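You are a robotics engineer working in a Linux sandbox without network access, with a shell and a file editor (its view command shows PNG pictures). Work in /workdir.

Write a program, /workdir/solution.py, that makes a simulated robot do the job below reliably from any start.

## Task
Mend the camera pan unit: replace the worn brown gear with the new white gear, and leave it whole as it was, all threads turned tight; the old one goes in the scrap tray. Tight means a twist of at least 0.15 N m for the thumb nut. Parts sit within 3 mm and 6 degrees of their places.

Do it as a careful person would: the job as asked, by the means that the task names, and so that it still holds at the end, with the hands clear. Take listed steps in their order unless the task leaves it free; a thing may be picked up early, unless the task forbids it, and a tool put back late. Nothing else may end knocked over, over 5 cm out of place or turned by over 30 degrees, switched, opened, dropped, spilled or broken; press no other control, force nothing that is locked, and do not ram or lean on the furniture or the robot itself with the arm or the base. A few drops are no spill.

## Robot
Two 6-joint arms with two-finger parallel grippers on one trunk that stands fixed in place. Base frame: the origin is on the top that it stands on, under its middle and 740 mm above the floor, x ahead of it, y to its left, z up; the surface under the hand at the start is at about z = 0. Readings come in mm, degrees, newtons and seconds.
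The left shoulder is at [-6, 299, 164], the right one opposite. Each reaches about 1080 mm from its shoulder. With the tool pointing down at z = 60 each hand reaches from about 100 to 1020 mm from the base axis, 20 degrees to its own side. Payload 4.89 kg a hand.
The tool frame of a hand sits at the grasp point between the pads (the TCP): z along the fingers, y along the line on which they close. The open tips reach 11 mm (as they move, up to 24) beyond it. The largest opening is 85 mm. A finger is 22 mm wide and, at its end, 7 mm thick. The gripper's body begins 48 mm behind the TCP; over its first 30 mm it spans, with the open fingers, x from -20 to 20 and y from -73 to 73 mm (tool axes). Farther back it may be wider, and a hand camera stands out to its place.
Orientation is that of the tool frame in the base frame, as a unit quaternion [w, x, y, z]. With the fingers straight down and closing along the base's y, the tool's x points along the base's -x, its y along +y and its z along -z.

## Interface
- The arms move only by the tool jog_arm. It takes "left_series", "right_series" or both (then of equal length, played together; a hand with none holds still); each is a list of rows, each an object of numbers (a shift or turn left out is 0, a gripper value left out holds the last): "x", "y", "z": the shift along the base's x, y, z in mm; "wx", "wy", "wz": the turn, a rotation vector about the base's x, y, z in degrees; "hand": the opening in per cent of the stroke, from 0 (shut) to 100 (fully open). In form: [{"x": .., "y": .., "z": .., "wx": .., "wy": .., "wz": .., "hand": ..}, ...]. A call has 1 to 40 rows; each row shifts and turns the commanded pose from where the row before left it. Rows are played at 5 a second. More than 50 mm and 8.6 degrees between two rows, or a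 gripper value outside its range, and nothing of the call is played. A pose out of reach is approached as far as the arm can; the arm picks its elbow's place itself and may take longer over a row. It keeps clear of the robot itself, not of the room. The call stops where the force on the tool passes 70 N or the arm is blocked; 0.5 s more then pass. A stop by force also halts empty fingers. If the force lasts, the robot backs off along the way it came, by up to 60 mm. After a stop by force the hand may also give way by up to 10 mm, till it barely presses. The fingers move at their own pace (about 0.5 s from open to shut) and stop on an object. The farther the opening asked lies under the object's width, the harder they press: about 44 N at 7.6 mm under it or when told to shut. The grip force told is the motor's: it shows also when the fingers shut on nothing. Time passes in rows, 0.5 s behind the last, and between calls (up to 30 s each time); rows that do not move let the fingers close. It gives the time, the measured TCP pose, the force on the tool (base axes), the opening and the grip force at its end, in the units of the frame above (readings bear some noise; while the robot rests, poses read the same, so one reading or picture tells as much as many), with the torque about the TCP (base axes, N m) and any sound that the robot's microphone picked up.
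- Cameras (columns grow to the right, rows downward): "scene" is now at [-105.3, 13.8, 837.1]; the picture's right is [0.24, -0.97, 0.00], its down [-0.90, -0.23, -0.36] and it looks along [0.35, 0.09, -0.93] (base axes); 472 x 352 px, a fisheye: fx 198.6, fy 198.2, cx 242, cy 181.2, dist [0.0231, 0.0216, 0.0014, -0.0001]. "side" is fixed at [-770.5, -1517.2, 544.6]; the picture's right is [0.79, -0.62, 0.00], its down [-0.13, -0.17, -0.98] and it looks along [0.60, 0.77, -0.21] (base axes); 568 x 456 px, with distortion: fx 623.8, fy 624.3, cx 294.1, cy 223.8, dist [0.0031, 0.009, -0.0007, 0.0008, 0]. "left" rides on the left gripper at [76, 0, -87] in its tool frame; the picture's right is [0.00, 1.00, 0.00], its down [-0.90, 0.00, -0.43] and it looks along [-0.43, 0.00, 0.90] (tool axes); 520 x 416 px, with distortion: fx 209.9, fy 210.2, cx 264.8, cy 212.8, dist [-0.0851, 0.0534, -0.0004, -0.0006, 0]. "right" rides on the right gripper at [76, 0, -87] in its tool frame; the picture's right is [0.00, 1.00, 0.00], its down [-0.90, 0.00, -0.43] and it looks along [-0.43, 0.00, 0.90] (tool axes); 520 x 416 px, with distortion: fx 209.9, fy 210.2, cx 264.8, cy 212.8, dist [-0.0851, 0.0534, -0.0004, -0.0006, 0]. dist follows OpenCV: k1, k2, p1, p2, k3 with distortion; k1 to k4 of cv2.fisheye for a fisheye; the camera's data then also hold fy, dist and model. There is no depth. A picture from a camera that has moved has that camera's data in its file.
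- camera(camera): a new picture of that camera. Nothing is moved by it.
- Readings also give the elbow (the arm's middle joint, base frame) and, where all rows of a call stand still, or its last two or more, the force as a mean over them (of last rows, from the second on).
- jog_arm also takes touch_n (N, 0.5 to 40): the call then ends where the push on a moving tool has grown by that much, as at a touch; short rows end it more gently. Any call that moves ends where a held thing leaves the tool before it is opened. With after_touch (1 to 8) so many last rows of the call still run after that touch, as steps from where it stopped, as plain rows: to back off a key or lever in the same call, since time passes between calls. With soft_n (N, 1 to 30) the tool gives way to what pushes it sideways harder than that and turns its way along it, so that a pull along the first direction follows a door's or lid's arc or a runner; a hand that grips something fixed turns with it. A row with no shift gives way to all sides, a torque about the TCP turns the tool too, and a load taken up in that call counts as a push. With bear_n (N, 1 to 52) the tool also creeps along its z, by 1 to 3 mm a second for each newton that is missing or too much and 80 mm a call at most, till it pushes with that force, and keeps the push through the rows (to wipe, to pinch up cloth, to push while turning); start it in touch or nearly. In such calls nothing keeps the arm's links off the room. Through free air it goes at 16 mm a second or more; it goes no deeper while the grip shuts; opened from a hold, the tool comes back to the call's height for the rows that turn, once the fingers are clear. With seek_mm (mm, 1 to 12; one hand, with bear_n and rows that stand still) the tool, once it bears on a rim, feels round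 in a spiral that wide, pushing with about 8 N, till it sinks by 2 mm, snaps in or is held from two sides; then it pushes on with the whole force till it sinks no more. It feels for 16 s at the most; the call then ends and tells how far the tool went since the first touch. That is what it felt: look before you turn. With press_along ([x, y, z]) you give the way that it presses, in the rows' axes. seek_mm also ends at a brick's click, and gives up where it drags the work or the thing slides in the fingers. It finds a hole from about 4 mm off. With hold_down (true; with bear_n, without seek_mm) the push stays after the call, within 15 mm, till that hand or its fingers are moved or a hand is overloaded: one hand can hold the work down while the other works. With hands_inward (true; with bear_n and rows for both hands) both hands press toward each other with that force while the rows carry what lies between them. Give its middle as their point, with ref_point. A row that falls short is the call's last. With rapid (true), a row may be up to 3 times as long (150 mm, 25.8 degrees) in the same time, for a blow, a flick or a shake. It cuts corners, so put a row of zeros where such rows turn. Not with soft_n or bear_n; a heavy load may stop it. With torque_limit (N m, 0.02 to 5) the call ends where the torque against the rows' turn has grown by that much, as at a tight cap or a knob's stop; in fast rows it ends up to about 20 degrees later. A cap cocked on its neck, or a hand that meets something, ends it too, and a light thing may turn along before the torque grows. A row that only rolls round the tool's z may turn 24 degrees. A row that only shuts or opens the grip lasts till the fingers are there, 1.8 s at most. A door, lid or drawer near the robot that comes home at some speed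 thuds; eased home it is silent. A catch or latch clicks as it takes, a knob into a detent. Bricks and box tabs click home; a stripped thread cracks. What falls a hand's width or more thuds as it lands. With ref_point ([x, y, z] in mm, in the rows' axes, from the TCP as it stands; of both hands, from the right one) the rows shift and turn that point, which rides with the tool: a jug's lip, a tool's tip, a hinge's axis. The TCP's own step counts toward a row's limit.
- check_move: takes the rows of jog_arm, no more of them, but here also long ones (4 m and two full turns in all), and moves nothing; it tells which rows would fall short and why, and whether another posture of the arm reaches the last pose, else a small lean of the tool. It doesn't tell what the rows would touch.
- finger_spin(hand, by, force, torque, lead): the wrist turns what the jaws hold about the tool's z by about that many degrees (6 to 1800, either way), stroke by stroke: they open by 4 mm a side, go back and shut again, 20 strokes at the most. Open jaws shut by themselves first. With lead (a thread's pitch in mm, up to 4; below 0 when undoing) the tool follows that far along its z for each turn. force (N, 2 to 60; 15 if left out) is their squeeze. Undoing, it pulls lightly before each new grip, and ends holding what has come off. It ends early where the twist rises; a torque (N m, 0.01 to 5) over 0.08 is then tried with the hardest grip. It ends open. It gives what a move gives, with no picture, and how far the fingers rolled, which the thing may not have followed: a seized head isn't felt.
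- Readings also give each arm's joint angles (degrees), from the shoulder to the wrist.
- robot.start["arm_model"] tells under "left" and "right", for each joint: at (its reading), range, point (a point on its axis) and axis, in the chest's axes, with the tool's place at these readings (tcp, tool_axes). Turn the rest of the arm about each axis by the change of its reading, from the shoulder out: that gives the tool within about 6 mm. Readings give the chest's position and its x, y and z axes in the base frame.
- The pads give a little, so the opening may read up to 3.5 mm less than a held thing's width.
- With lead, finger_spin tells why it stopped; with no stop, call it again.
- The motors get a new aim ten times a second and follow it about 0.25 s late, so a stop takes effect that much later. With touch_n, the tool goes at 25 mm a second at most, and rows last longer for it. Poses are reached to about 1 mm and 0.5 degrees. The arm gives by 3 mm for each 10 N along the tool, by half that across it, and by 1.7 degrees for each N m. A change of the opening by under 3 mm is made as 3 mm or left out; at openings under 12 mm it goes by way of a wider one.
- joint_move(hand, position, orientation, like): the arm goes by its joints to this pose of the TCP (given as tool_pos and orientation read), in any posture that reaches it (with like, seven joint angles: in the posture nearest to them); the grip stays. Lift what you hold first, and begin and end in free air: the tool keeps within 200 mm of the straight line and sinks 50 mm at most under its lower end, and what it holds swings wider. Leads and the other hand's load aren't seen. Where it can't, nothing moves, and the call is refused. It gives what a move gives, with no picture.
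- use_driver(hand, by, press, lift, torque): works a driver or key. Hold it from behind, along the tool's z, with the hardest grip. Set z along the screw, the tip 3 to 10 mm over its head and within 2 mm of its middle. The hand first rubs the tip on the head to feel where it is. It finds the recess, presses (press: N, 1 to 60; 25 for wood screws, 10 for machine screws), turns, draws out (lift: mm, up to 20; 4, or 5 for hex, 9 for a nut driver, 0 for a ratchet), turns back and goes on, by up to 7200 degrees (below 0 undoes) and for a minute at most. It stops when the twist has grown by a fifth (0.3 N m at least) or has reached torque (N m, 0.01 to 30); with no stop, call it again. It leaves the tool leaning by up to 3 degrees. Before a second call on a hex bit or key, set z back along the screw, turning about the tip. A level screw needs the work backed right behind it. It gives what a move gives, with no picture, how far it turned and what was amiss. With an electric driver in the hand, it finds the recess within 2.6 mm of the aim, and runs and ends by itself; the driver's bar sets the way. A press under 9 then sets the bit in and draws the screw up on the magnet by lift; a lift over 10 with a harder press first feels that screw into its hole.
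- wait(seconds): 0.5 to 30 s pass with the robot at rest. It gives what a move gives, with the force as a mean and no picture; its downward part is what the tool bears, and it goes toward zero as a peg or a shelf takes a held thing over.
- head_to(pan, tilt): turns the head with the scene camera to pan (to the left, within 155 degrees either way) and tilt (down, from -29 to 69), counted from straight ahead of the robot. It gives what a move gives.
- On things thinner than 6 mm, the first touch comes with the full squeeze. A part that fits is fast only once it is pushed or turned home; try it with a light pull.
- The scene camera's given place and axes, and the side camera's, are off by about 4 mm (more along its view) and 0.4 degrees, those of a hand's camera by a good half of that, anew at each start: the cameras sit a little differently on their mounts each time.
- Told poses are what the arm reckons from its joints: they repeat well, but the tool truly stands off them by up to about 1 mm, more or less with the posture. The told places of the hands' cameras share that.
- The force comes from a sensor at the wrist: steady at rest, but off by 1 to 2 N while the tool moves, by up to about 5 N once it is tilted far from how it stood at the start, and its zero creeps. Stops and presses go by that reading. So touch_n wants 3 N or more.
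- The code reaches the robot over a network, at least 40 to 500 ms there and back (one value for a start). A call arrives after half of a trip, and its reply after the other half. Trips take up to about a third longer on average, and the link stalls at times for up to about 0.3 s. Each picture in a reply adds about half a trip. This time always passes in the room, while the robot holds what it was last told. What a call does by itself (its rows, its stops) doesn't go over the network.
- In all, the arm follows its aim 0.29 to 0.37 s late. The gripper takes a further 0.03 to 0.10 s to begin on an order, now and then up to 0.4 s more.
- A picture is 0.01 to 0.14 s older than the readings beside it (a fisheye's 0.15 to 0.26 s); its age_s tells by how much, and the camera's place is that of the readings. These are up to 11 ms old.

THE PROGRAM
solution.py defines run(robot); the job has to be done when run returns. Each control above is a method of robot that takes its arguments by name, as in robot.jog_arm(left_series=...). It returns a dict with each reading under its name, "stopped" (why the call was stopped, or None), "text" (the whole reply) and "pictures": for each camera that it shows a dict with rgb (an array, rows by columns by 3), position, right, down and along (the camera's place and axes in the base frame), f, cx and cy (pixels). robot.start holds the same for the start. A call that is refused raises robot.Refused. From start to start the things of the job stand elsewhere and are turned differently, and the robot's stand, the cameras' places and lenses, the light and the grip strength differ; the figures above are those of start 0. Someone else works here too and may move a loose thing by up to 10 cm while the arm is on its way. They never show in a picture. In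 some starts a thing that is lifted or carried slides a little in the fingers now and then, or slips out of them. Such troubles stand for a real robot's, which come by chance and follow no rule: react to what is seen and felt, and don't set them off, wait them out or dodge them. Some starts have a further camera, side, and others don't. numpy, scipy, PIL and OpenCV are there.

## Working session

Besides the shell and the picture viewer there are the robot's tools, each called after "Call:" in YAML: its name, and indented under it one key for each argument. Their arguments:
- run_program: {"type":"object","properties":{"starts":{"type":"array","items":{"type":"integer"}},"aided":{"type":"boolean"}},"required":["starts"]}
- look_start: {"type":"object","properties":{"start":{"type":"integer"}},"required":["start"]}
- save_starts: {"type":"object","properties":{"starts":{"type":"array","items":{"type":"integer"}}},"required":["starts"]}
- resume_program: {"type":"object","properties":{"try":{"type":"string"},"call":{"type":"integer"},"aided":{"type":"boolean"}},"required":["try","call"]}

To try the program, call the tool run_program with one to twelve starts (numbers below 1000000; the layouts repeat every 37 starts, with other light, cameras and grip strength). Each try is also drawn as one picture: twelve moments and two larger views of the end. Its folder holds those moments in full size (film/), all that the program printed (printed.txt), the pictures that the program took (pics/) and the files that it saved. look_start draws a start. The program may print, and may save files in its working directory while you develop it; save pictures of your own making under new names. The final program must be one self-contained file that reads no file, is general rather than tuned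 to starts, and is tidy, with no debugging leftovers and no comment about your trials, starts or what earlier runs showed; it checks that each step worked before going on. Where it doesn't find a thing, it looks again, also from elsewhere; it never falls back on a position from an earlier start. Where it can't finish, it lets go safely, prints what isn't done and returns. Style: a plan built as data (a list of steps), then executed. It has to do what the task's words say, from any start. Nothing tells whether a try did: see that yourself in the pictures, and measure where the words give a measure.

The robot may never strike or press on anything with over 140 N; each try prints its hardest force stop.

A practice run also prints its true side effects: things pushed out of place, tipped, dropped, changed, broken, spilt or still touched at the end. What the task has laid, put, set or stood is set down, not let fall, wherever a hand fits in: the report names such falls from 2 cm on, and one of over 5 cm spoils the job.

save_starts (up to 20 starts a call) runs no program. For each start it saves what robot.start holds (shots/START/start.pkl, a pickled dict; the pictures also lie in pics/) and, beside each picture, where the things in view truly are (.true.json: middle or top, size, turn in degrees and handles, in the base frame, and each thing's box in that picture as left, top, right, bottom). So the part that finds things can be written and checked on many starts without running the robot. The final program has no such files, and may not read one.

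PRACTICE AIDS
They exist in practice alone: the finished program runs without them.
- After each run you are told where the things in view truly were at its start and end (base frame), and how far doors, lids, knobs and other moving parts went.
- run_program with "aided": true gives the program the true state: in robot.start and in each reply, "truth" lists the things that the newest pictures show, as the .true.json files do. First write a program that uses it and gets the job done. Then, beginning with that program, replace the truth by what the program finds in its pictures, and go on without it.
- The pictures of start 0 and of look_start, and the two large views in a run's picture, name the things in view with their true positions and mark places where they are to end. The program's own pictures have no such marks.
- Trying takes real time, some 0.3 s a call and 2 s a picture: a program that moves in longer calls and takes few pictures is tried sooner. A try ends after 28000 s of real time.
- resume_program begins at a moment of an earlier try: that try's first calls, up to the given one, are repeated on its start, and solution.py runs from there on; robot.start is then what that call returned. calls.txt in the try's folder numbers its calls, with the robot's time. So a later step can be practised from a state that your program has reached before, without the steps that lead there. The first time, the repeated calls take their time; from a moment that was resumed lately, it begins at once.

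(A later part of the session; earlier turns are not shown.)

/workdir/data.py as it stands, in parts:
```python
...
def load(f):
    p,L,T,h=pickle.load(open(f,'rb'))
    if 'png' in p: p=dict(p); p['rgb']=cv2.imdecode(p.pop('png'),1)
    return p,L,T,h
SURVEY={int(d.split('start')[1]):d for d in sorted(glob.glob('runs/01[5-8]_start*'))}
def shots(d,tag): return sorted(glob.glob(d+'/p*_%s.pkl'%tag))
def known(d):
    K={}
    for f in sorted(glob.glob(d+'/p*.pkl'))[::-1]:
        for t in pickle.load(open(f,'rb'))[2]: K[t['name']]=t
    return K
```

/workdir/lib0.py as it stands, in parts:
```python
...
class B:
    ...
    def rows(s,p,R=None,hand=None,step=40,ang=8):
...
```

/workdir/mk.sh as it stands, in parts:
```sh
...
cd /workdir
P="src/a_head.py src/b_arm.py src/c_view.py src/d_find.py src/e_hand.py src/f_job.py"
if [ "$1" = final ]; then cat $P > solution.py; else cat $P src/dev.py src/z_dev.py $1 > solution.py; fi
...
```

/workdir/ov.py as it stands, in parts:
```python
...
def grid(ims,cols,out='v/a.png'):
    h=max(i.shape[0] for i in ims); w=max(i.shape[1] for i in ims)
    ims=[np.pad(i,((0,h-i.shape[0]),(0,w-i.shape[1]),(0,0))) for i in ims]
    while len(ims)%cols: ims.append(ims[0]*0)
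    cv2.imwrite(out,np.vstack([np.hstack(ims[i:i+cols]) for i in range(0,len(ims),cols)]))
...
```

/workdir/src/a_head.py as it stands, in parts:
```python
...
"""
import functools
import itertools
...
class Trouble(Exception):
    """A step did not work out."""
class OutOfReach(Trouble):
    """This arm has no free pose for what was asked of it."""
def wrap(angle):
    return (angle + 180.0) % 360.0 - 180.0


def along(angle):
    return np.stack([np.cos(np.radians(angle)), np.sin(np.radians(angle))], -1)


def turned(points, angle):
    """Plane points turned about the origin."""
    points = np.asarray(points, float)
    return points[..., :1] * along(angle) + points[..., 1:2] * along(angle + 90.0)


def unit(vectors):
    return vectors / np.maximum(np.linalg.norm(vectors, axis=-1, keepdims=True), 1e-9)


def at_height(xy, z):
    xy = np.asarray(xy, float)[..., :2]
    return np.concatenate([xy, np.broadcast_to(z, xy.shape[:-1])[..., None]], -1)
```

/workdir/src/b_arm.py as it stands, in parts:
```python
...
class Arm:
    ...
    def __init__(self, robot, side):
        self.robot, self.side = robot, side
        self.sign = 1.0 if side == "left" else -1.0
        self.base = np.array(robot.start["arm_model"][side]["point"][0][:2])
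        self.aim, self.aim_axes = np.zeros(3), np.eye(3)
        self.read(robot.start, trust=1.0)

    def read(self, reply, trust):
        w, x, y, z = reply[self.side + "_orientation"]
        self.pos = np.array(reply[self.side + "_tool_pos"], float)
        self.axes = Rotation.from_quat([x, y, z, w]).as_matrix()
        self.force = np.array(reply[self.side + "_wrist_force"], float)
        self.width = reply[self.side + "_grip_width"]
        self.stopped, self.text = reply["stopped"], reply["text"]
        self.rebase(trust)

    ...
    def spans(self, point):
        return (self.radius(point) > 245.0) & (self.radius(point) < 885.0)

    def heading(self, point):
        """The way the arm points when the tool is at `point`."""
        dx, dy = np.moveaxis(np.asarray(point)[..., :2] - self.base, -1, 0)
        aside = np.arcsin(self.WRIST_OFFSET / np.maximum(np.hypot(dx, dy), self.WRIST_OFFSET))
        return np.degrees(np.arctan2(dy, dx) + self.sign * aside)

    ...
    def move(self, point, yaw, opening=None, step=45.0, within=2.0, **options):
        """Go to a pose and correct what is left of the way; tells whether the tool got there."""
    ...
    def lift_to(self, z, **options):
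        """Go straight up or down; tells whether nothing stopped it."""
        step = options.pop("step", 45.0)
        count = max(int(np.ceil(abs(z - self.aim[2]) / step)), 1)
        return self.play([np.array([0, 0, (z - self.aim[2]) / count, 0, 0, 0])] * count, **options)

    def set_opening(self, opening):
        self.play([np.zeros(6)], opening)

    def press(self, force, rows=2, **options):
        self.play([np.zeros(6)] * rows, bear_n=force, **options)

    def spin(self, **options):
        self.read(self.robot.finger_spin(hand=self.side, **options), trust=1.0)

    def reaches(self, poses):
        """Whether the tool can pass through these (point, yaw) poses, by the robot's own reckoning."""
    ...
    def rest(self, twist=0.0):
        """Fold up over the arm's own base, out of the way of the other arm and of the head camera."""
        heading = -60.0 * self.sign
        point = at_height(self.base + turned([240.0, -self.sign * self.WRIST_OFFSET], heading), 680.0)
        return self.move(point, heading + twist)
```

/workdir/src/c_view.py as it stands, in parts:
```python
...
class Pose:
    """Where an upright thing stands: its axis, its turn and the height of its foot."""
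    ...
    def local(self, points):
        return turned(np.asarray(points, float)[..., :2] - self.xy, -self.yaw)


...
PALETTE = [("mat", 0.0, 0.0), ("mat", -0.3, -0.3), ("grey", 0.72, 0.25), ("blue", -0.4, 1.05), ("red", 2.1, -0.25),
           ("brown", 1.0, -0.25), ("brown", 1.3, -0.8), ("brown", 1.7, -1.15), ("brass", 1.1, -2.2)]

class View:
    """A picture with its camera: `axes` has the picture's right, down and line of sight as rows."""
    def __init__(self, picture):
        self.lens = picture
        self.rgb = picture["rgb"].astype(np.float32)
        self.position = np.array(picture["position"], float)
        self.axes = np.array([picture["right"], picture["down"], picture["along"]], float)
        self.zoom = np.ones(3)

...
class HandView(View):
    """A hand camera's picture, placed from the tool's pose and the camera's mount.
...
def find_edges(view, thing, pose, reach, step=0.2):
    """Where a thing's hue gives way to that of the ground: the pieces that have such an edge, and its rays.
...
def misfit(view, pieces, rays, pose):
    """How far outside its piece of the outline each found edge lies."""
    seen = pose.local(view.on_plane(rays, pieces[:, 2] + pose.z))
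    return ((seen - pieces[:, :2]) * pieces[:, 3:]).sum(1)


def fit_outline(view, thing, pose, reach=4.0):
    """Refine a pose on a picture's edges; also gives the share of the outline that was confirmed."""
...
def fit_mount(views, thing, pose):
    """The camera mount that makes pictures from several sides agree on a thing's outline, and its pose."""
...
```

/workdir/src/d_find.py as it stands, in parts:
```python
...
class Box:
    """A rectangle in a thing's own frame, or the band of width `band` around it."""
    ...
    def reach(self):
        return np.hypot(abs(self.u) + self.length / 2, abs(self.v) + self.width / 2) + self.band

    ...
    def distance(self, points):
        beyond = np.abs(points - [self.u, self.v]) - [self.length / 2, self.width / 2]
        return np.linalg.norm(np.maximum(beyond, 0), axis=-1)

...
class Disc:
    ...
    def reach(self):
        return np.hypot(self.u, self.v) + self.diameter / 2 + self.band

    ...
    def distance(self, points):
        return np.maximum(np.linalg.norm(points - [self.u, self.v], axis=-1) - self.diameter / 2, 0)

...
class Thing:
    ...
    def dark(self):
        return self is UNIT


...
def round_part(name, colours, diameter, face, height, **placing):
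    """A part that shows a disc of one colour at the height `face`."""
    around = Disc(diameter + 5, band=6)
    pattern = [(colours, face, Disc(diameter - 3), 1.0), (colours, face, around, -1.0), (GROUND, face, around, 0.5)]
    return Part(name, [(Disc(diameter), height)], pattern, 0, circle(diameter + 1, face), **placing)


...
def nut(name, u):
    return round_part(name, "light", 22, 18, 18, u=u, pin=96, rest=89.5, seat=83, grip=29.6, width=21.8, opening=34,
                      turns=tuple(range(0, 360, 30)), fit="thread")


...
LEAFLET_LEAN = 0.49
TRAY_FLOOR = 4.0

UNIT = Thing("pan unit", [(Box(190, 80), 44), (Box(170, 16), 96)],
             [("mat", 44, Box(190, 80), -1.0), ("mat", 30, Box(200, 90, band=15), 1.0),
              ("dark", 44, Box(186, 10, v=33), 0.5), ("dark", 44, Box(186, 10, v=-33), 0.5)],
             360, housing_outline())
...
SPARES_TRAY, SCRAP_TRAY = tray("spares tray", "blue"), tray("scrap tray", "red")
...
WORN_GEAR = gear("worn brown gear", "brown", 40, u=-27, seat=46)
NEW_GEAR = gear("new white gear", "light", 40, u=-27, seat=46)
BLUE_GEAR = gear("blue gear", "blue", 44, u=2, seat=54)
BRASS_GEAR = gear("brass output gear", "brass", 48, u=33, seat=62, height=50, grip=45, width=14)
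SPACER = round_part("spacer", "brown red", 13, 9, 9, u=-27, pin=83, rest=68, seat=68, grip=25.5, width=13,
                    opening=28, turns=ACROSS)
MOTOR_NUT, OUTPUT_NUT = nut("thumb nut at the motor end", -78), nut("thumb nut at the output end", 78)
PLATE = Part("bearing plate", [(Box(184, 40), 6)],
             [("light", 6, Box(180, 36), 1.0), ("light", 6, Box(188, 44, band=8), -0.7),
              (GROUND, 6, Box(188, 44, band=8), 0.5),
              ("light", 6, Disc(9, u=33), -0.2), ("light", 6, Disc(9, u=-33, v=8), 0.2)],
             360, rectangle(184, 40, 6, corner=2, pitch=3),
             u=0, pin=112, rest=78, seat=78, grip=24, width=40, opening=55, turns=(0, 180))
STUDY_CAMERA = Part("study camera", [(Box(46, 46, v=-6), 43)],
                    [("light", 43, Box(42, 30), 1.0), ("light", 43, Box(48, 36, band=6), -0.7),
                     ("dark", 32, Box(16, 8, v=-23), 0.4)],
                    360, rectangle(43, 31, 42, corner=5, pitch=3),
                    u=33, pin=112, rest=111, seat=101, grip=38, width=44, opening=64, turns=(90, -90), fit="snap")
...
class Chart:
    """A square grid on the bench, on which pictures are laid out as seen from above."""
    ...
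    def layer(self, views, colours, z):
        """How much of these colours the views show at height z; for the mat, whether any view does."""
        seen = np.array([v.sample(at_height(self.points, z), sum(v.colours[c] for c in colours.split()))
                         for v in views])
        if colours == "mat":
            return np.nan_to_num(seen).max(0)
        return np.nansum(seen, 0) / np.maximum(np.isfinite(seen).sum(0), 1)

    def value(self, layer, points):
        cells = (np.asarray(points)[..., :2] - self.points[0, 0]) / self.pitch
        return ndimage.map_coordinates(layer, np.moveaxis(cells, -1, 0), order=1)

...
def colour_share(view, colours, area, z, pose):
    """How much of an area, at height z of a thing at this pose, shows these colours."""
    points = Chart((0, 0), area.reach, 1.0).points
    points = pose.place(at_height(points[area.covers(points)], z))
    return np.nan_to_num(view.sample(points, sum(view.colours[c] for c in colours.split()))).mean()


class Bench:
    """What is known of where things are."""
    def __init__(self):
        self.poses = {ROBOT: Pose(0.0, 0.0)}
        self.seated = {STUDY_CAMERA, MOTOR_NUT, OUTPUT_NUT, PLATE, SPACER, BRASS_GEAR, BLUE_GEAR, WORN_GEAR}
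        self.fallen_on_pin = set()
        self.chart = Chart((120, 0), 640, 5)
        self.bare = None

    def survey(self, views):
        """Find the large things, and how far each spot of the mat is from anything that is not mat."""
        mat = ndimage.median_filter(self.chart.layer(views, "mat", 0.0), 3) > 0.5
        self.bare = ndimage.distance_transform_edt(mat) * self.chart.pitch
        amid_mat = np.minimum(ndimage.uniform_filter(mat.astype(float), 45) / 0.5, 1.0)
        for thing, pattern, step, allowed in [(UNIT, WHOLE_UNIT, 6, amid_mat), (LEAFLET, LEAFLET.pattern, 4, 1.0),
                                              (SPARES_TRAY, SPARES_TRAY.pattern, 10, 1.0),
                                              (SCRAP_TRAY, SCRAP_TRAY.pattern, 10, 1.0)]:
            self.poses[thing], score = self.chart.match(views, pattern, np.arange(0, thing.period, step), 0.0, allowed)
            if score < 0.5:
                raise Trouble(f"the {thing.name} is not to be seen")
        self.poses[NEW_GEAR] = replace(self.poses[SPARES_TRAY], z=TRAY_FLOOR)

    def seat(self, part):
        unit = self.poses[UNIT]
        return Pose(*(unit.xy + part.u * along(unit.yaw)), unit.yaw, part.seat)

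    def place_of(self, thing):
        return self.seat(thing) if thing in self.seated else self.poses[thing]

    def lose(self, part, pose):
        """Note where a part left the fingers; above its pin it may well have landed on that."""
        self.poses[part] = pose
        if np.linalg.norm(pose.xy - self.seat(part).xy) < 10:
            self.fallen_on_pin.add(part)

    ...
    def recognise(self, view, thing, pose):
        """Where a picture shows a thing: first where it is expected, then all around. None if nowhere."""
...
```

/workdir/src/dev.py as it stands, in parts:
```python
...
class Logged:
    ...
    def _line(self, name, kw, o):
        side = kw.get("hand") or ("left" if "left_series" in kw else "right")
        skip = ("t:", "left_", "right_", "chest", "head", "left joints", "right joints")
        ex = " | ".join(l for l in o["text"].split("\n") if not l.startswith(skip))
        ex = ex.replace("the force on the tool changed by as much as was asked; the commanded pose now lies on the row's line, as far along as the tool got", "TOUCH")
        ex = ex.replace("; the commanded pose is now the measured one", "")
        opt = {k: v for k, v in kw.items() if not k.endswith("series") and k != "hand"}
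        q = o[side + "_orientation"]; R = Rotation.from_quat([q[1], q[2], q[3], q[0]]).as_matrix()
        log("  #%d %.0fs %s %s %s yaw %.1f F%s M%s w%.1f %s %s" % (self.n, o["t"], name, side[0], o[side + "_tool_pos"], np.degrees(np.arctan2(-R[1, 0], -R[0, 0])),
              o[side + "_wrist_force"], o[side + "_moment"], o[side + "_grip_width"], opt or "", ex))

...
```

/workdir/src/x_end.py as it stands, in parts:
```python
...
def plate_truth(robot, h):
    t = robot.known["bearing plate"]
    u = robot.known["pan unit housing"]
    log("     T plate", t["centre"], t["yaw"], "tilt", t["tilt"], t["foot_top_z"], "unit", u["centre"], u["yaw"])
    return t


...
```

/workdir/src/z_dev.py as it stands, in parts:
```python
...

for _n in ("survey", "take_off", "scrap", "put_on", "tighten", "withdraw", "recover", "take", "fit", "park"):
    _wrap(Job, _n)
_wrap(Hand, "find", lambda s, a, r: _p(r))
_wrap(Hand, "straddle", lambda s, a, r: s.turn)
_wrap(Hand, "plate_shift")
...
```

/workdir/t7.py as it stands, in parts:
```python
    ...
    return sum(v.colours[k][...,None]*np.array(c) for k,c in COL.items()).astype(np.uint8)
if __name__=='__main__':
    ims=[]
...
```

```bash
cd /workdir && python3 - <<'E'
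def sub(f,*pairs):
    s=open(f).read()
    for a,b in pairs:
        assert s.count(a)==1,(f,a,s.count(a))
        s=s.replace(a,b)
    open(f,'w').write(s)
sub('src/b_arm.py',
("""        self.aim, self.aim_axes = np.zeros(3), np.eye(3)
""","""        self.elbow_room = np.inf
        self.aim, self.aim_axes = np.zeros(3), np.eye(3)
"""),
("""        return (self.radius(point) > 245.0) & (self.radius(point) < 885.0)
""","""        \"\"\"Whether the arm can work there. The nearer to its base, the farther the elbow stands out behind.\"\"\"
        radius = self.radius(point)
        elbow = self.base[1] - 1.11 * (505.0 - radius) * along(self.heading(point))[..., 1]
        return (radius > 245.0) & (radius < 885.0) & (self.sign * elbow < self.elbow_room)
"""))
sub('src/c_view.py',
("""("brown", 1.7, -1.15), ("brass", 1.1, -2.2)]""","""("brown", 1.7, -1.15), ("brown", 1.1, -2.0)]"""),
("""        self.rgb = picture["rgb"].astype(np.float32)
""","""        brightness = max(picture["rgb"].mean(), 1.0)
        self.usable = brightness > 12.0
        self.rgb = picture["rgb"].astype(np.float32) * np.float32(max(45.0 / brightness, 1.0))
"""))
sub('src/d_find.py',
('"brass", 48','"brown", 48'),
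('round_part(name, "light", 22, 18, 18','round_part(name, "grey", 22, 18, 18'),
("u=0, pin=112, rest=78, seat=78, grip=24,","u=0, pin=112, rest=78, seat=78, grip=10,"),
("TRAY_FLOOR = 4.0\n","TRAY_FLOOR = 4.0\nMAT_LENGTH = 1230.0\n"),
("""        self.bare = None
""","""        self.bare, self.middle = None, 0.0
"""),
("""        \"\"\"Find the large things, and how far each spot of the mat is from anything that is not mat.\"\"\"
""","""        \"\"\"Find the large things, the middle of the mat, and how far each spot of it is from anything else.\"\"\"
        strip = Chart((250, 0), 800, 5)
        share = strip.layer(views, "mat", 0.0)[np.abs(strip.points[:, 0, 0] - 250) < 60].mean(0)
        beyond = np.abs(strip.points[0, :, 1]) - MAT_LENGTH / 2
        self.middle = strip.points[0, np.convolve(share, -np.sign(beyond) * (np.abs(beyond) < 50), "same").argmax(), 1]
"""),
("""        unit = self.poses[UNIT]
        return Pose(*(unit.xy + part.u * along(unit.yaw)), unit.yaw, part.seat)
""","""        housing = self.poses[UNIT]
        return Pose(*(housing.xy + part.u * along(housing.yaw)), housing.yaw, part.seat)
"""))
E
cat > src/e_hand.py <<'E'


# ----------------------------------------------------------------------------------------- hands

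TRAVEL = 185.0      # height of the TCP at which hand and load pass over the unit
FINGERS = 24.5      # how far the fingertips reach beyond the TCP


@dataclass(frozen=True)
class Hold:
    """How a part sits in the fingers."""
    part: Part
    turn: float         # yaw of the hand against the part
    depth: float        # how far the part's foot is below the TCP


class Hand(Arm):
    """An arm with its camera and with what it holds, which keeps clear of the things on the bench."""

    def __init__(self, robot, side, bench):
        super().__init__(robot, side)
        self.bench = bench
        self.mount, self.calibrated, self.sighted = np.zeros(7), False, True
        self.hold = None
        self.turns_on_unit = {}
        self.view = None

    # Keeping clear

    def discs(self, points, yaws, opening, hold=None):
        """Wrist, hand and load at these poses, as upright discs: x, y, radius and height of the bottom."""
        hand = [(0, 0, 24, 48), (0, 0, 44, 78), (0, 0, 55, 130), (-78, 0, 30, 60)]
        for side in (-1, 1):
            hand += [(x, side * (opening / 2 + 3.5), 6, -FINGERS) for x in (-6, 6)]
            hand += [(0, side * (opening / 2 + 16), 16, 8), (0, side * 52, 22, 30)]
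        wrist = [(-100, 0, 50, 195), (-100, self.sign * 127, 55, 190)]
        groups = [(hand, yaws), (wrist, self.heading(points))]
        if hold:
            groups.append(([(*disc, -hold.depth) for disc in hold.part.blocks[0][0].discs], yaws - hold.turn))
        placed = []
        for group, angles in groups:
            group = np.array(group, float)
            xy = points[..., None, :2] + turned(group[:, :2], np.asarray(angles)[..., None])
            bottom = points[..., None, 2] + group[:, 3]
            placed.append(np.stack([xy[..., 0], xy[..., 1], group[:, 2] + 0 * bottom, bottom], -1))
        return np.concatenate(placed, -2)

    def choose(self, points, yaws, costs, room, roomy=20.0):
        """The index of the cheapest of these poses that has room and is within reach."""
        usable = (room > 2) & self.spans(points) & (np.abs(self.twist(points, yaws)) < self.TWIST_LIMIT)
        order = np.argsort(costs + 10 * np.maximum(roomy - room, 0), kind="stable")
        for i in order[usable[order]][:16]:
            if self.reaches([(at_height(points[i], max(points[i][2], TRAVEL)), yaws[i]), (points[i], yaws[i])]):
                return i
        raise OutOfReach(f"the {self.side} hand has no room or reach")

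    def swing(self, points, yaws):
        """How far the wrist has to turn to get to these poses."""
        return np.abs(self.twist(points, yaws) - self.twist(self.aim, self.yaw))

    def rise(self):
        if self.pos[2] < TRAVEL - 20 and not self.lift_to(TRAVEL, step=30):
            self.check_load()
            raise Trouble("the hand was stopped as it rose")

    def travel(self, point, yaw, opening=None):
        """Go up, across and down to a pose, by way of a detour where the straight line is not free."""
        self.rise()
        start, end = self.aim, at_height(point, max(point[2], TRAVEL))
        twists = self.twist(start, self.yaw), self.twist(end, yaw)
        detours = np.array([(x, y, z, twist) for x in range(140, 381, 60) for y in range(-300, 301, 100)
                            for z in (TRAVEL, 330) for twist in twists], float)
        vias = np.vstack([[*(start + end) / 2, np.mean(twists)], detours])
        paths = np.concatenate([np.linspace([*start, twists[0]], vias, 12, axis=1),
                                np.linspace(vias, [*end, twists[1]], 12, axis=1)], 1)
        points = paths[..., :3]
        room = self.bench.room(self.discs(points, self.heading(points) + paths[..., 3], self.width, self.hold))
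        costs = (np.linalg.norm(np.diff(points, axis=1), axis=-1).sum(1)
                 + 20 * np.maximum(12 - room, 0).sum(1) + 1000 * (~self.spans(points)).sum(1))
        via = vias[costs.argmin()]
        stops = [(via[:3], self.heading(via[:3]) + via[3])] if costs.argmin() else []
        stops += [(end, yaw)] if point[2] < TRAVEL - 15 else []
        for stop in stops + [(point, yaw)]:
            if not self.move(*stop, opening):
                self.check_load()
                raise OutOfReach(f"the {self.side} hand did not get where it was sent")
        self.check_load()

    @property
    def gate(self):
        """The pose through which the hand comes to its work and leaves it."""
        return np.array([300.0, 100.0 * self.sign, 480.0]), -50.0 * self.sign

    def retire(self):
        self.travel(*self.gate)
        self.rest()

    # Looking

    def picture(self):
        self.view = HandView(self.robot.camera(camera=self.side)["pictures"][self.side], self.pos, self.mount)
        return self.view

    def look(self, thing, pose, height, shun=None):
        """Take a picture with the camera over a thing: across it if it is long, and not from the side `shun`."""
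        turns, offsets = (grid.ravel() for grid in np.meshgrid(np.arange(0.0, 360, 30), [76.0, 30.0, -20.0, 120.0]))
        yaws = pose.yaw + turns
        points = at_height(pose.xy + offsets[:, None] * along(yaws), height)
        costs = 2 * np.abs(76 - offsets) + 300 * (offsets > 76) + 0.1 * self.swing(points, yaws)
        if thing in (UNIT, PLATE):
            costs += 300 * (turns % 180 != 90)
        if shun is not None:
            costs += 500 * (np.abs(wrap(yaws - shun)) < 100)
        i = self.choose(points, yaws, costs, self.bench.room(self.discs(points, yaws, self.width)), 12.0)
        self.travel(points[i], yaws[i])
        return self.picture()

    def find(self, thing):
        """Measure where a thing stands; if it is not where it was, look from higher up and from other sides."""
        pose, misses = self.bench.poses[thing], 0
        for _ in range(8):
            near = TRAVEL - 10 if thing is UNIT or thing.outline is None else 135.0
            height, shun = [(near, None), (280.0, None), (280.0, self.yaw), (380.0, self.yaw)][misses]
            view = self.look(thing, pose, height, shun)
            seen = self.bench.recognise(view, thing, pose)
            if seen and isinstance(thing, Part) and (pose.z <= TRAY_FLOOR or np.linalg.norm(seen.xy - pose.xy) > 8):
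                seen = replace(seen, z=self.floor_under(view, thing, seen))
            if seen and (thing.outline is None or misses or np.linalg.norm(seen.xy - pose.xy) > 20):
                pose, misses = seen, 0
                self.bench.poses[thing] = pose
                if thing.outline is None:
                    return pose
                continue
            if seen:
                measured, share = fit_outline(view, thing, seen)
                if share > 0.45:
                    self.bench.poses[thing] = measured
                    return measured
            misses += 1
            if misses == 4:
                break
        raise Trouble(f"the {thing.name} is not to be found")

    def floor_under(self, view, part, pose):
        """The height of what a part stands on; if that is a tray, the tray is placed afresh as well."""
        around = replace(part.blocks[0][0], band=14)
        for thing, colour in ((SPARES_TRAY, "blue"), (SCRAP_TRAY, "red")):
            if colour_share(view, colour, around, 0.0, pose) > 0.5:
                self.bench.poses[thing] = self.bench.recognise(view, thing, self.bench.poses[thing]) or pose
                return TRAY_FLOOR
        return 0.0

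    def calibrate(self):
        """Work out how the camera sits on the hand from pictures of the housing taken from all sides."""
        pose = self.bench.poses[UNIT]
        views = []
        for shun in (None, self.yaw, None):
            views.append(self.look(UNIT, pose, 290.0, shun))
            seen = self.bench.recognise(views[-1], UNIT, pose)
            if seen:
                break
        else:
            raise Trouble("the pan unit is not to be found")
        self.bench.poses[UNIT] = pose = fit_outline(views[-1], UNIT, seen, 6.0)[0]
        views = views[-1:]
        stands = [(90, -40), (90, 40), (-90, -40), (-90, 40), (0, -26), (180, 26)]
        stands = [(pose.place([u, 0, TRAVEL - 10]) + at_height(76 * along(pose.yaw + turn), 0), pose.yaw + turn)
                  for turn, u in stands]
        for point, yaw in sorted(stands, key=lambda stand: self.twist(*stand)):
            room = self.bench.room(self.discs(point[None], [yaw], self.width))
            try:
                self.choose(point[None], np.array([yaw]), 0.0, room - 6)
            except OutOfReach:
                continue
            self.travel(point, yaw)
            views.append(self.picture())
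        if len(views) < 3:
            raise OutOfReach(f"the {self.side} hand cannot look at the unit from enough sides")
        self.mount, self.bench.poses[UNIT] = fit_mount(views, UNIT, pose)
        self.calibrated = True

    # Handling

    def check_load(self):
        """Notice a part that has left the fingers; it will be looked for below the hand."""
        hold = self.hold
        if hold and self.width < hold.part.width - 4:
            self.hold = None
            self.bench.lose(hold.part, Pose(*self.pos[:2], self.yaw - hold.turn))
            raise Trouble(f"the {hold.part.name} slipped out of the fingers")

    def plate_shift(self):
        """How far ahead of the TCP the middle of the held plate is, measured on its end under the camera."""
        view, centred = self.picture(), Pose(*self.pos[:2], self.yaw, self.pos[2] - self.hold.depth)
        end = replace(PLATE, outline=PLATE.outline[PLATE.outline[:, 3] < -0.5])
        beyond = misfit(view, *find_edges(view, end, centred, 9.0), centred)
        return -np.median(beyond) if len(beyond) > 3 else 0.0

    def feel_down(self, z, step=2.0):
        """Go down to a height, or until the hand or its load touches something; tells whether it did."""
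        return not self.lift_to(z, step=step, touch_n=3.5)

    def feel_top(self, part):
        """Touch a part on the unit with shut fingers, to make sure that it is all the way down."""
        top = part.seat + part.height + FINGERS
        self.lift_to(top + 16)
        self.set_opening(0.0)
        home = self.feel_down(top - 4, step=1.5) and abs(self.pos[2] - top) < 2.0
        self.rise()
        if not home:
            raise Trouble(f"the {part.name} is not down in its place")

    def straddle(self, part, pose, on_pin):
        """Bring the open fingers down on both sides of a part, turned as they will have to be on the unit."""
        turns = np.array(part.turns if on_pin or part.period else np.arange(0, 360, 20), float)
        depth = max(part.grip, FINGERS - 1 - pose.z + TRAY_FLOOR * (pose.z == TRAY_FLOOR))
        points, yaws = np.tile(pose.place([0, 0, depth]), (len(turns), 1)), pose.yaw + turns
        costs = 0.1 * self.swing(points, yaws)
        if part.fit != "thread":
            costs += 0.3 * (np.abs(wrap(2 * turns)) + np.abs(wrap(turns - self.turns_on_unit.get(part, turns))))
        ignore = [part, UNIT, *self.bench.seated] if on_pin else [part]
        i = self.choose(points, yaws, costs, self.bench.room(self.discs(points, yaws, part.opening), ignore))
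        top = max(pose.z + part.height, part.pin * on_pin)
        self.travel(at_height(pose.xy, top + FINGERS + 8), yaws[i], part.opening)
        self.move(points[i], yaws[i], step=4.0, touch_n=5.0)
        if self.pos[2] > points[i][2] + 1.5:
            raise Trouble(f"the fingers met something on their way down to the {part.name}")
        if on_pin:
            self.turns_on_unit[part] = turns[i]
        return Hold(part, turns[i], depth)

    def grip(self, hold):
        self.set_opening(0.0)
        if abs(self.width - hold.part.width) > 2.5:
            raise Trouble(f"the fingers did not close on the {hold.part.name}")
        self.hold = hold

    def let_go(self):
        self.set_opening(self.hold.part.opening)
        self.hold = None
E
cat > src/f_job.py <<'E'


# --------------------------------------------------------------------------------------- the job

TIGHTENING_TORQUE = 0.25
THREAD_PITCH = 1.0
SLIDE = 12.0        # how much lower than it was gripped a part may have come to sit in the fingers
NUTS = (MOTOR_NUT, OUTPUT_NUT)


def places(spots, yaws):
    """Every spot (x, y, z) with every yaw, as rows."""
    return np.array([[*spot, yaw] for spot in spots for yaw in yaws], float)


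class Job:
    """The steps of the plan. Each goes on from the state that it finds, so it can be tried again."""

    def __init__(self, robot):
        self.robot, self.bench = robot, Bench()
        self.hands = [Hand(robot, side, self.bench) for side in ("left", "right")]
        self.hand = None
        self.balks = collections.Counter()
        self.parked = set()
        self.trestle = None
        self.views = []

    # Steps

    def survey(self):
        """Fold the arms away and find the things on the bench; each new attempt adds other views."""
        pan, twist = [(0, 0), (25, 50), (-25, -50)][len(self.views) // 3 % 3]
        for hand in sorted(self.hands, key=lambda hand: hand.radius(hand.pos)):
            if hand.pos[2] < 500:
                hand.move(at_height(hand.pos, 520.0), hand.yaw, hand.STROKE)
            hand.rest(twist)
        self.robot.head_to(pan=pan, tilt=69)
        self.views += [View(self.robot.camera(camera=name)["pictures"][name]) for name in ("scene", "left", "right")]
        if not any(view.usable for view in self.views[-2:]):
            raise Trouble("both hand cameras are dark")
        self.bench.survey([view for view in self.views if view.usable])
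        for hand, view in zip(self.hands, self.views[-2:]):
            hand.sighted = view.usable
            hand.elbow_room = hand.sign * self.bench.middle + MAT_LENGTH / 2 + 15

    def find_room_for(self, plate):
        """Choose where the plate is to wait. It will lie across the nuts, so that the fingers get well round it."""
        self.engage(plate, [])
        options, costs = self.mat_places()
        self.trestle = self.best_place(Hold(plate, 0.0, FINGERS), options, costs, on_mat=True)

    def take_off(self, part):
        """Take a part off the unit and set it down nearby."""
        if part not in self.parked:
            self.engage(part, [self.bench.seat(other) for other in self.bench.seated])
            self.take(part)
            self.park()

    def scrap(self, part):
        """Take a part off the unit and stand it in the scrap tray."""
        self.engage(part, [self.bench.poses[SCRAP_TRAY]])
        tray = self.find(SCRAP_TRAY)
        self.take(part)
        spots = tray.place(at_height(list(itertools.product((0, -25, 25), (0, -18, 18))), TRAY_FLOOR))
        options = places(spots, range(0, 360, 30))
        self.set_down(self.best_place(self.hand.hold, options, np.linalg.norm(options[:, :2] - tray.xy, axis=1)))
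        pose = self.find(part)
        if pose.z != TRAY_FLOOR or Box(100, 80).distance(self.bench.poses[SCRAP_TRAY].local(pose.xy)) > 0:
            raise Trouble(f"the {part.name} is not in the scrap tray")

    def put_on(self, part):
        """Fetch a part, fit it on its pin and see that it is there."""
        self.engage(part, [self.bench.seat(part)])
        if part not in self.bench.seated:
            self.find(UNIT)
            self.take(part)
            self.fit(part)
        self.find(UNIT)
        colours, z, area, _ = part.pattern[0]
        if colour_share(self.looker.view, colours, area, z, self.bench.seat(part)) < 0.4:
            self.bench.seated.remove(part)
            self.bench.lose(part, replace(self.bench.seat(part), z=0.0))
            raise Trouble(f"the {part.name} is not to be seen on its pin")

    def tighten(self, nut):
        """Run a nut down its stud until it is tight, and feel that it has come all the way down."""
        hand = self.engage(nut, [])
        self.find(UNIT)
        hand.straddle(nut, replace(self.bench.seat(nut), z=nut.rest - 1), on_pin=True)
        for _ in range(6):
            hand.spin(by=1800, lead=THREAD_PITCH, torque=TIGHTENING_TORQUE, force=15)
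            if hand.stopped:
                break
        if "torque asked for" not in (hand.stopped or ""):
            raise Trouble(f"the {nut.name} did not come tight")
        hand.feel_top(nut)

    def withdraw(self):
        if self.hand:
            self.hand.retire()
            self.hand = None

    # What the steps are made of

    def use(self, hand):
        if hand is not self.hand:
            self.withdraw()
            self.hand = hand
            hand.move(*hand.gate)
        return hand

    def engage(self, part, goals):
        """Put the hand to work that is best placed to take a part and to get to the goals."""
        def merit(hand):
            trays = sum(hand.spans(self.bench.poses[thing].xy) for thing in (SPARES_TRAY, SCRAP_TRAY))
            return (hand.spans(self.bench.place_of(part).xy), -self.balks[hand, part],
                    all(hand.spans(goal.xy) for goal in goals), hand.sighted, part in hand.turns_on_unit,
                    hand is self.hand, trays, hand.radius(self.bench.poses[UNIT].xy))

        return self.use(max(self.hands, key=merit))

    @property
    def looker(self):
        return max(self.hands, key=lambda hand: (hand.sighted, hand is self.hand))

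    def find(self, thing):
        """Measure a thing with the working hand's camera, or with the other hand's if that one is dark."""
        worker, looker = self.hand, self.use(self.looker)
        if not looker.calibrated:
            looker.calibrate()
        pose = looker.find(thing)
        self.use(worker)
        return pose

    def take(self, part):
        """Pick a part up from the bench, or take it off its pin."""
        hand, bench = self.hand, self.bench
        on_pin = part in bench.seated | bench.fallen_on_pin
        pose = self.find(UNIT if on_pin else part)
        if on_pin:
            pose = replace(bench.seat(part), z=part.seat if part in bench.seated else part.rest)
        bench.fallen_on_pin.discard(part)
        hold = hand.straddle(part, pose, on_pin)
        if on_pin and part.fit == "thread":
            for _ in range(6):
                hand.spin(by=-1800, lead=-THREAD_PITCH, torque=0.6, force=20)
                if hand.stopped:
                    break
            if "come off" not in (hand.stopped or ""):
                raise Trouble(f"the {part.name} did not come off its stud")
        hand.grip(hold)
        bench.seated.discard(part)
        bench.poses.pop(part, None)
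        self.parked.discard(part)
        if on_pin:
            hand.lift_to(part.pin + hold.depth + 3, step=4.0)
        hand.check_load()
        hand.rise()

    def mat_places(self):
        """Places on bare mat, and what speaks against each: near the unit and within reach of both arms is best."""
        spots = at_height(Chart((260, 0), 340, 20).points.reshape(-1, 2), 0.0)
        spots = spots[(np.abs(spots[:, 0] - 250) < 180) & (self.bench.chart.value(self.bench.bare, spots) > 25)]
        options = places(spots, range(0, 360, 30))
        costs = np.linalg.norm(options[:, :2] - self.bench.poses[UNIT].xy, axis=1)
        for hand in self.hands:
            costs += np.clip(320 - hand.radius(options), 0, 100) + 100 * ~hand.spans(options)
        return options, costs

    def best_place(self, hold, options, costs=0.0, on_mat=False, ignore=()):
        """The best of these places (x, y, z, yaw) for setting a part down."""
        hand, bench = self.hand, self.bench
        points, yaws = options[:, :3] + [0, 0, hold.depth], options[:, 3] + hold.turn
        discs = hand.discs(points, yaws, hold.part.opening, hold)
        room = bench.room(discs, ignore)
        if on_mat:
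            gaps = np.maximum(bench.chart.value(bench.bare, discs) - discs[..., 2], discs[..., 3] - 20)
            room = np.minimum(room, gaps.min(-1) + 5)
        x, y, z, yaw = options[hand.choose(points, yaws, costs + 0.2 * hand.swing(points, yaws), room, 30.0)]
        return Pose(x, y, yaw, z)

    def park(self):
        """Set the held part down: nuts and plate as their trestle, anything else on a free spot of the mat."""
        hold, trestle = self.hand.hold, self.trestle
        feet = {nut: trestle.place([0.7 * nut.u, 0, 0]) for nut in NUTS} if trestle else {}
        standing = [nut for nut in feet if nut in self.parked
                    and np.linalg.norm(self.bench.poses[nut].xy - feet[nut][:2]) < 6]
        place = None
        with contextlib.suppress(OutOfReach):
            if hold.part in feet:
                place = self.best_place(hold, places([feet[hold.part]], range(0, 360, 30)))
            elif hold.part is PLATE and len(standing) == 2:
                top = trestle.place([0, 0, MOTOR_NUT.height])
                place = self.best_place(hold, places([top], [trestle.yaw, trestle.yaw + 180]), ignore=NUTS)
        self.set_down(place or self.best_place(hold, *self.mat_places(), on_mat=True))

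    def set_down(self, place):
        """Lower the held part until it, or the fingertips, touch the ground, and let go."""
        hand, bench, hold = self.hand, self.bench, self.hand.hold
        height = max(place.z + hold.depth, FINGERS - 2)
        hand.travel(at_height(place.xy, height + 28), place.yaw + hold.turn)
        touched = hand.feel_down(height - 8, step=3.0)
        hand.check_load()
        if not touched or hand.pos[2] > height + SLIDE:
            bench.bare[np.linalg.norm(bench.chart.points - place.xy, axis=-1) < 50] = 0.0
            if hold.part in (PLATE, *NUTS):
                self.trestle = None
            raise Trouble(f"the {hold.part.name} did not meet the ground where it should")
        bench.poses[hold.part] = Pose(*hand.pos[:2], hand.yaw - hold.turn, place.z)
        self.parked.add(hold.part)
        hand.let_go()
        hand.rise()

    def fit(self, part):
        """Slide the held part down its pin; snap it home if it is a push fit."""
        hand, bench, hold = self.hand, self.bench, self.hand.hold
        seat = bench.seat(part)
        turns = np.array([hold.turn] if part.period else part.turns, float)
        points, yaws = np.tile(seat.place([0, 0, hold.depth]), (len(turns), 1)), seat.yaw + turns
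        costs = 0.1 * hand.swing(points, yaws) + (part.fit != "thread") * np.abs(wrap(turns - hold.turn))
        i = hand.choose(points, yaws, costs, bench.room(hand.discs(points, yaws, part.opening), [UNIT, *bench.seated]))
        on_tip, resting, seated = (height + hold.depth for height in (part.pin, part.rest, part.seat))
        hand.travel(at_height(seat.xy, on_tip + SLIDE + 4), yaws[i])
        shift = hand.plate_shift() if part is PLATE and hand.sighted else 0.0
        hand.move(at_height(seat.xy - shift * along(yaws[i]), on_tip + SLIDE), yaws[i], within=0.8)
        for _ in range(5):
            touched = hand.feel_down(seated - 6, step=1.0 if part is PLATE else 1.5)
            hand.check_load()
            if hand.pos[2] < resting + 2:
                break
            if part is PLATE or hand.pos[2] < on_tip - 4:
                hand.press(4, rows=10, soft_n=1)
            else:
                hand.press(5, seek_mm=4)
        hand.check_load()
        home = touched and hand.pos[2] < resting + 2
        if home and part.fit == "snap":
            hand.press(20, rows=12)
            if "snap" not in hand.text and hand.pos[2] > seated + 2:
                hand.press(22, seek_mm=3)
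            hand.check_load()
            home = "snap" in hand.text or hand.pos[2] < seated + 2
        if touched and (home or hand.pos[2] < on_tip - 4):
            hand.let_go()
            if home:
                bench.seated.add(part)
            else:
                bench.lose(part, replace(seat, z=0.0))
        if not home:
            raise Trouble(f"the {part.name} does not go down its pin")
        hand.rise()

    def recover(self):
        """After a mishap: get the hand free and up, with any load set down."""
        hand = self.hand
        if hand is None:
            return
        if hand.hold:
            hand.lift_to(max(hand.pos[2], TRAVEL), step=5.0)
            hand.check_load()
            self.park()
        else:
            if hand.width < 50:
                hand.set_opening(hand.width + 14)
            hand.rise()


PLAN = [
    (Job.survey,),
    (Job.take_off, STUDY_CAMERA),
    (Job.find_room_for, PLATE),
    (Job.take_off, OUTPUT_NUT),
    (Job.take_off, MOTOR_NUT),
    (Job.take_off, PLATE),
    (Job.take_off, SPACER),
    (Job.take_off, BRASS_GEAR),
    (Job.take_off, BLUE_GEAR),
    (Job.scrap, WORN_GEAR),
    (Job.put_on, NEW_GEAR),
    (Job.put_on, BLUE_GEAR),
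    (Job.put_on, BRASS_GEAR),
    (Job.put_on, SPACER),
    (Job.put_on, PLATE),
    (Job.put_on, MOTOR_NUT),
    (Job.tighten, MOTOR_NUT),
    (Job.put_on, OUTPUT_NUT),
    (Job.tighten, OUTPUT_NUT),
    (Job.put_on, STUDY_CAMERA),
    (Job.withdraw,),
]
ATTEMPTS = 6


def describe(step):
    action, *things = step
    return " ".join([action.__name__.replace("_", " "), *(f"the {thing.name}" for thing in things)])


def attempt(job, action, *things):
    """Run an action; tells whether it worked, and prints why if it did not."""
    try:
        action(job, *things)
        return True
    except (Trouble, job.robot.Refused) as trouble:
        print(f"{describe((action, *things))}: {trouble}")
        if isinstance(trouble, OutOfReach):
            job.balks.update((job.hand, thing) for thing in things)
        return False


def run(robot):
    job = Job(robot)
    for number, step in enumerate(PLAN):
        for _ in range(ATTEMPTS):
            if attempt(job, *step):
                break
            any(attempt(job, Job.recover) for _ in range(ATTEMPTS))
        else:
            attempt(job, Job.withdraw)
            print("Not done:", "; ".join(map(describe, PLAN[number:-1])))
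            return
    print("The worn gear is in the scrap tray, and the unit is whole again with the new gear in it.")
E
sed -i 's/^import functools/import collections\nimport contextlib\nimport functools/' src/a_head.py
sed -i 's/_wrap(Hand, "straddle", lambda s, a, r: s.turn)/_wrap(Hand, "straddle", lambda s, a, r: (r.turn, r.depth))/; s/"take", "fit", "park"):/"take", "fit", "park", "find_room_for"):/' src/z_dev.py
./mk.sh
cat > mock.py <<'E'
"""Planning test without the simulator: perfect arm, surveyed bench, no contact."""
import sys,whole
from ov import *
from multiprocessing import Pool
import io,contextlib
class Refused(Exception): pass
class Rob:
    Refused=Refused
    def __init__(s,d):
        s.d=d; s.P={}
        L=load(shots(d,'scene')[0])[1]
        s.start=dict(L,arm_model={"left": {"point": [[60, 420]]}, "right": {"point": [[60, -420]]}})
        for h in('left','right'):
            q=L[h+'_orientation']; s.P[h]=[np.array(L[h+'_tool_pos'],float),Rotation.from_quat([*q[1:],q[0]]),85.]
        s.trace=[]; s.floor=-99; s.t=0
    def reply(s,stopped=None):
        o=dict(stopped=stopped,text='snap')
        for h,(p,R,w) in s.P.items():
            q=R.as_quat(); o.update({h+'_tool_pos':p.tolist(),h+'_orientation':[q[3],*q[:3]],h+'_wrist_force':[0,0,0],h+'_grip_width':w})
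        return o
    def jog_arm(s,**k):
        h='left' if 'left_series' in k else 'right'; P=s.P[h]
        for r in k[h+'_series']:
            P[0]=P[0]+[r['x'],r['y'],r['z']]; P[1]=Rotation.from_rotvec([r['wx'],r['wy'],r['wz']],degrees=True)*P[1]
            if 'hand' in r: P[2]=r['hand']*.85
            s.t+=.2; s.watch(h,P)
        s.t+=.8
        return s.reply()
    def check_move(s,**k): return dict(text='')
    def head_to(s,**k): pass
    def finger_spin(s,**k): return s.reply('come off torque asked for')
    def camera(s,camera): return dict(pictures={camera:load(shots(s.d,{'scene':'scene','left':'idleL','right':'idleR'}[camera])[0])[0]})
def one(a):
    st,blind=a
    r=Rob(SURVEY[st]); K=known(SURVEY[st]); notes=[]; job=Job(r); r.job=job; worst={}
    def watch(h,P):
        hand=job.hands[h=='right']
        if job.hand is not hand or P[0][2]>470: return
        M=P[1].as_matrix(); yaw=np.degrees(np.arctan2(-M[1,0],-M[0,0]))
        if not hand.spans(P[0]): worst['span']=worst.get('span',0)+1
        ign=[t for t in job.bench.seated]+[UNIT]+[t for t in job.bench.poses if isinstance(t,Part)] if P[0][2]<170 else []
        g=job.bench.room(hand.discs(P[0][None],np.array([yaw]),P[2],hand.hold if P[0][2]>170 else None),ign)[0]
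        if g<worst.get('room',(99,))[0]: worst['room']=(round(g,1),P[0].round().tolist(),r.step)
    r.watch=watch
    def find(self,thing):
        pose=self.bench.poses[thing]
        self.look(thing,pose,TRAVEL-10 if thing is UNIT or thing.outline is None else 135.)
        return pose
    def grip(self,hold): r.P[self.side][2]=self.width=hold.part.width; self.hold=hold
    def feel(self,z,step=2): self.lift_to(z+6); return True
    Hand.find=find; Hand.grip=grip; Hand.feel_down=feel; Hand.feel_top=lambda s,p:s.rise(); Hand.plate_shift=lambda s:0.
    Hand.picture=lambda s:None
    u=K['pan unit housing']; U=Pose(*u['centre'][:2],u['yaw'])
    Bench.recognise=lambda s,v,t,p:U
    whole.fit_outline=lambda v,t,p,x=0:(p,1); whole.fit_mount=lambda vs,t,p:(notes.append('cal%d'%len(vs)),(np.zeros(7),p))[1]; whole.colour_share=lambda *a:1
    use=Job.use; seq=[]
    out=io.StringIO()
    with contextlib.redirect_stdout(out):
        for step in PLAN:
            r.step=describe(step)
            for _ in range(ATTEMPTS):
                if attempt(job,*step): break
                any(attempt(job,Job.recover) for _ in range(3))
            else: print('FAILED',r.step); break
            if step[0] is Job.survey and blind: job.hands[blind=='r'].sighted=False
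            if step==(Job.take_off,PLATE): notes.append('plate z%d d%d'%(job.bench.poses[PLATE].z,np.linalg.norm(job.bench.poses[PLATE].xy-U.xy)))
            seq.append(job.hand.side[0] if job.hand else '-')
    return '%2d %s %4.0fs %s %s\n%s'%(st,''.join(seq),r.t,' '.join(notes),worst,''.join('      '+l+'\n' for l in out.getvalue().splitlines()[:8]))
if __name__=='__main__':
    blind=sys.argv[1] if len(sys.argv)>1 and sys.argv[1] in 'lr' else ''
    S=[int(x) for x in sys.argv[1:] if x.isdigit()] or range(37)
    with Pool(2,maxtasksperchild=1) as p:
        for o in p.imap(one,[(s,blind) for s in S]): print(o.replace('np.float64',''),end='',flush=True)
E
time python3 mock.py
```

```text
1326 solution.py
 0 -rrrrrrrrrrrrrrrrrrr-  421s cal7 plate z18 d193 {'room': ((6.5), [184.0, -107.0, 173.0], 'take off the study camera')}
 1 -rrrrrrrrrrrrrrrrrrr-  408s cal6 plate z18 d164 {'room': ((6.5), [240.0, 102.0, 173.0], 'take off the study camera')}
 2 -llllllll  357s cal5 plate z18 d467 cal7 {'room': ((3.0), [240.0, -80.0, 33.0], 'scrap the worn brown gear')}
      scrap the worn brown gear: the left hand has no room or reach
      scrap the worn brown gear: the right hand has no room or reach
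      scrap the worn brown gear: the left hand has no room or reach
      scrap the worn brown gear: the right hand has no room or reach
      scrap the worn brown gear: the left hand has no room or reach
      scrap the worn brown gear: the right hand has no room or reach
      FAILED scrap the worn brown gear
 3 -lllllllllrlllllllll-  444s cal7 plate z18 d169 cal5 {'room': ((6.5), [219.0, -167.0, 173.0], 'take off the study camera')}
 4 -lllllllllrlllllllll-  451s cal7 plate z18 d199 cal7 {'room': ((6.5), [236.0, -33.0, 173.0], 'take off the study camera')}
      put on the new white gear: the left hand has no room or reach
 5 -lllllllllrlllllllll-  458s cal7 plate z18 d144 cal6 {'room': ((6.5), [206.0, -51.0, 173.0], 'take off the study camera')}
 6 -rrrrrrrrlrrrrrrrrrr-  449s cal6 plate z18 d213 cal6 {'room': ((6.5), [195.0, 28.0, 173.0], 'take off the study camera')}
 7 -rrrrrrrrlrrrrrrrrrr-  453s cal6 plate z18 d184 cal7 {'room': ((6.5), [235.0, 9.0, 173.0], 'take off the study camera')}
 8 -lllllllllrlllllllll-  458s cal7 plate z0 d292 cal7 {'room': ((6.5), [237.0, -195.0, 173.0], 'take off the study camera')}
 9 -rrrrrrrrlrrrrrrrrrr-  447s cal6 plate z18 d199 cal7 {'room': ((6.4), [375.0, 160.0, 28.0], 'take off the thumb nut at the motor end')}
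10 -rrrrrrrrlrrrrrrrrrr-  478s cal7 plate z18 d334 cal7 {'room': ((6.5), [214.0, 76.0, 173.0], 'take off the study camera')}
11 -rrrrrrrrrrrrrrrrrrr-  408s cal7 plate z18 d195 {'room': ((6.0), [120.0, -25.0, 28.0], 'take off the thumb nut at the output end')}
12 -lllllllllrlllllllll-  465s cal7 plate z18 d191 cal7 {'room': ((6.5), [198.0, -119.0, 173.0], 'take off the study camera')}
      put on the new white gear: the left hand has no room or reach
13 -lllllllllrlllllllll-  461s cal7 plate z18 d263 cal7 {'room': ((6.5), [200.0, -64.0, 175.0], 'take off the study camera')}
14 -lllllllllrlllllllll-  473s cal6 plate z18 d224 cal6 {'room': ((6.5), [189.0, -76.0, 173.0], 'take off the study camera')}
15 -rrrrrrrrrrrrrrrrrrr-  412s cal7 plate z18 d195 {'room': ((6.5), [192.0, 1.0, 173.0], 'take off the study camera')}
16 -llllllllrllllllllll-  453s cal7 plate z18 d205 cal7 {'room': ((6.5), [248.0, -24.0, 173.0], 'take off the study camera')}
17 -lllllllllllllllllll-  428s cal6 plate z18 d218 {'room': ((6.5), [156.0, -110.0, 173.0], 'take off the study camera')}
18 -lllllllllrlllllllll-  482s cal7 plate z18 d341 cal7 {'room': ((6.5), [130.0, -67.0, 175.0], 'take off the study camera')}
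19 -rrrrrrrrrrrrrrrrrrr-  414s cal6 plate z18 d164 {'room': ((6.5), [176.0, 37.0, 173.0], 'take off the study camera')}
20 -lllllllllllllllllll-  427s cal7 plate z18 d187 {'room': ((6.5), [213.0, 9.0, 173.0], 'take off the study camera')}
21 -rrrrrrrrrrrrrrrrrrr-  413s cal7 plate z18 d159 {'room': ((6.5), [146.0, 66.0, 173.0], 'take off the study camera')}
22 -rrrrrrrrrrrrrrrrrrr-  411s cal6 plate z18 d209 {'room': ((6.5), [218.0, -84.0, 173.0], 'take off the study camera')}
23 -rrrrrrrrllrrrrrrrrr-  485s cal7 plate z18 d210 cal7 {'room': ((6.5), [319.0, -15.0, 173.0], 'take off the study camera')}
      scrap the worn brown gear: the right hand has no room or reach
24 -lllllllllrlllllllll-  465s cal5 plate z18 d198 cal6 {'room': ((6.5), [145.0, -69.0, 173.0], 'take off the study camera')}
25 -lllllllllrlllllllll-  470s cal7 plate z18 d260 cal6 {'room': ((6.5), [274.0, -132.0, 173.0], 'take off the study camera')}
26 -rrrrrrrrrlrrrrrrrrr-  458s cal6 plate z18 d193 cal7 {'room': ((2.8), [53.0, 153.0, 185.0], 'take off the thumb nut at the output end')}
      put on the new white gear: the right hand has no room or reach
27 -llllllll  383s cal6 plate z18 d113 cal7 {'room': ((4.4), [227.0, -113.0, 58.0], 'take off the thumb nut at the motor end')}
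      scrap the worn brown gear: the left hand has no room or reach
      scrap the worn brown gear: the right hand has no room or reach
      scrap the worn brown gear: the left hand has no room or reach
      scrap the worn brown gear: the right hand has no room or reach
      scrap the worn brown gear: the left hand has no room or reach
      scrap the worn brown gear: the right hand has no room or reach
      FAILED scrap the worn brown gear
28 -lllllllllllllllllll-  437s cal7 plate z18 d190 {'room': ((6.5), [180.0, 54.0, 173.0], 'take off the study camera')}
29 -lllllllllrlllllllll-  453s cal7 plate z18 d185 cal7 {'room': ((6.5), [241.0, -81.0, 173.0], 'take off the study camera')}
30 -lllllllllllllllllll-  435s cal7 plate z18 d214 {'room': ((6.5), [173.0, -260.0, 173.0], 'take off the study camera')}
31 -lllllllllrlllllllll-  449s cal7 plate z18 d189 cal7 {'room': ((6.5), [175.0, -28.0, 173.0], 'take off the study camera')}
      put on the new white gear: the left hand has no room or reach
32 -rrrrrrrrrrrrrrrrrrr-  432s cal7 plate z0 d234 {'room': ((6.5), [284.0, 53.0, 173.0], 'take off the study camera')}
33 -rrrrrrrrrrrrrrrrrrr-  417s cal7 plate z18 d168 {'room': ((6.5), [279.0, 24.0, 173.0], 'take off the study camera')}
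34 -rrrrrrrrlrrrrrrrrrr-  459s cal6 plate z18 d163 cal7 {'room': ((6.5), [162.0, 24.0, 173.0], 'take off the study camera')}
35 -lllrrrrrllrrrrrrlll-  485s cal7 cal5 plate z18 d155 {'room': ((6.5), [183.0, -139.0, 173.0], 'take off the study camera')}
      take off the thumb nut at the motor end: the left hand has no room or reach
36 -rrrrrrrrlrrrrrrrrrr-  450s cal7 plate z18 d230 cal6 {'room': ((6.5), [143.0, 91.0, 173.0], 'take off the study camera')}
real	3m7.717s
user	6m2.263s
sys	0m1.747s
```

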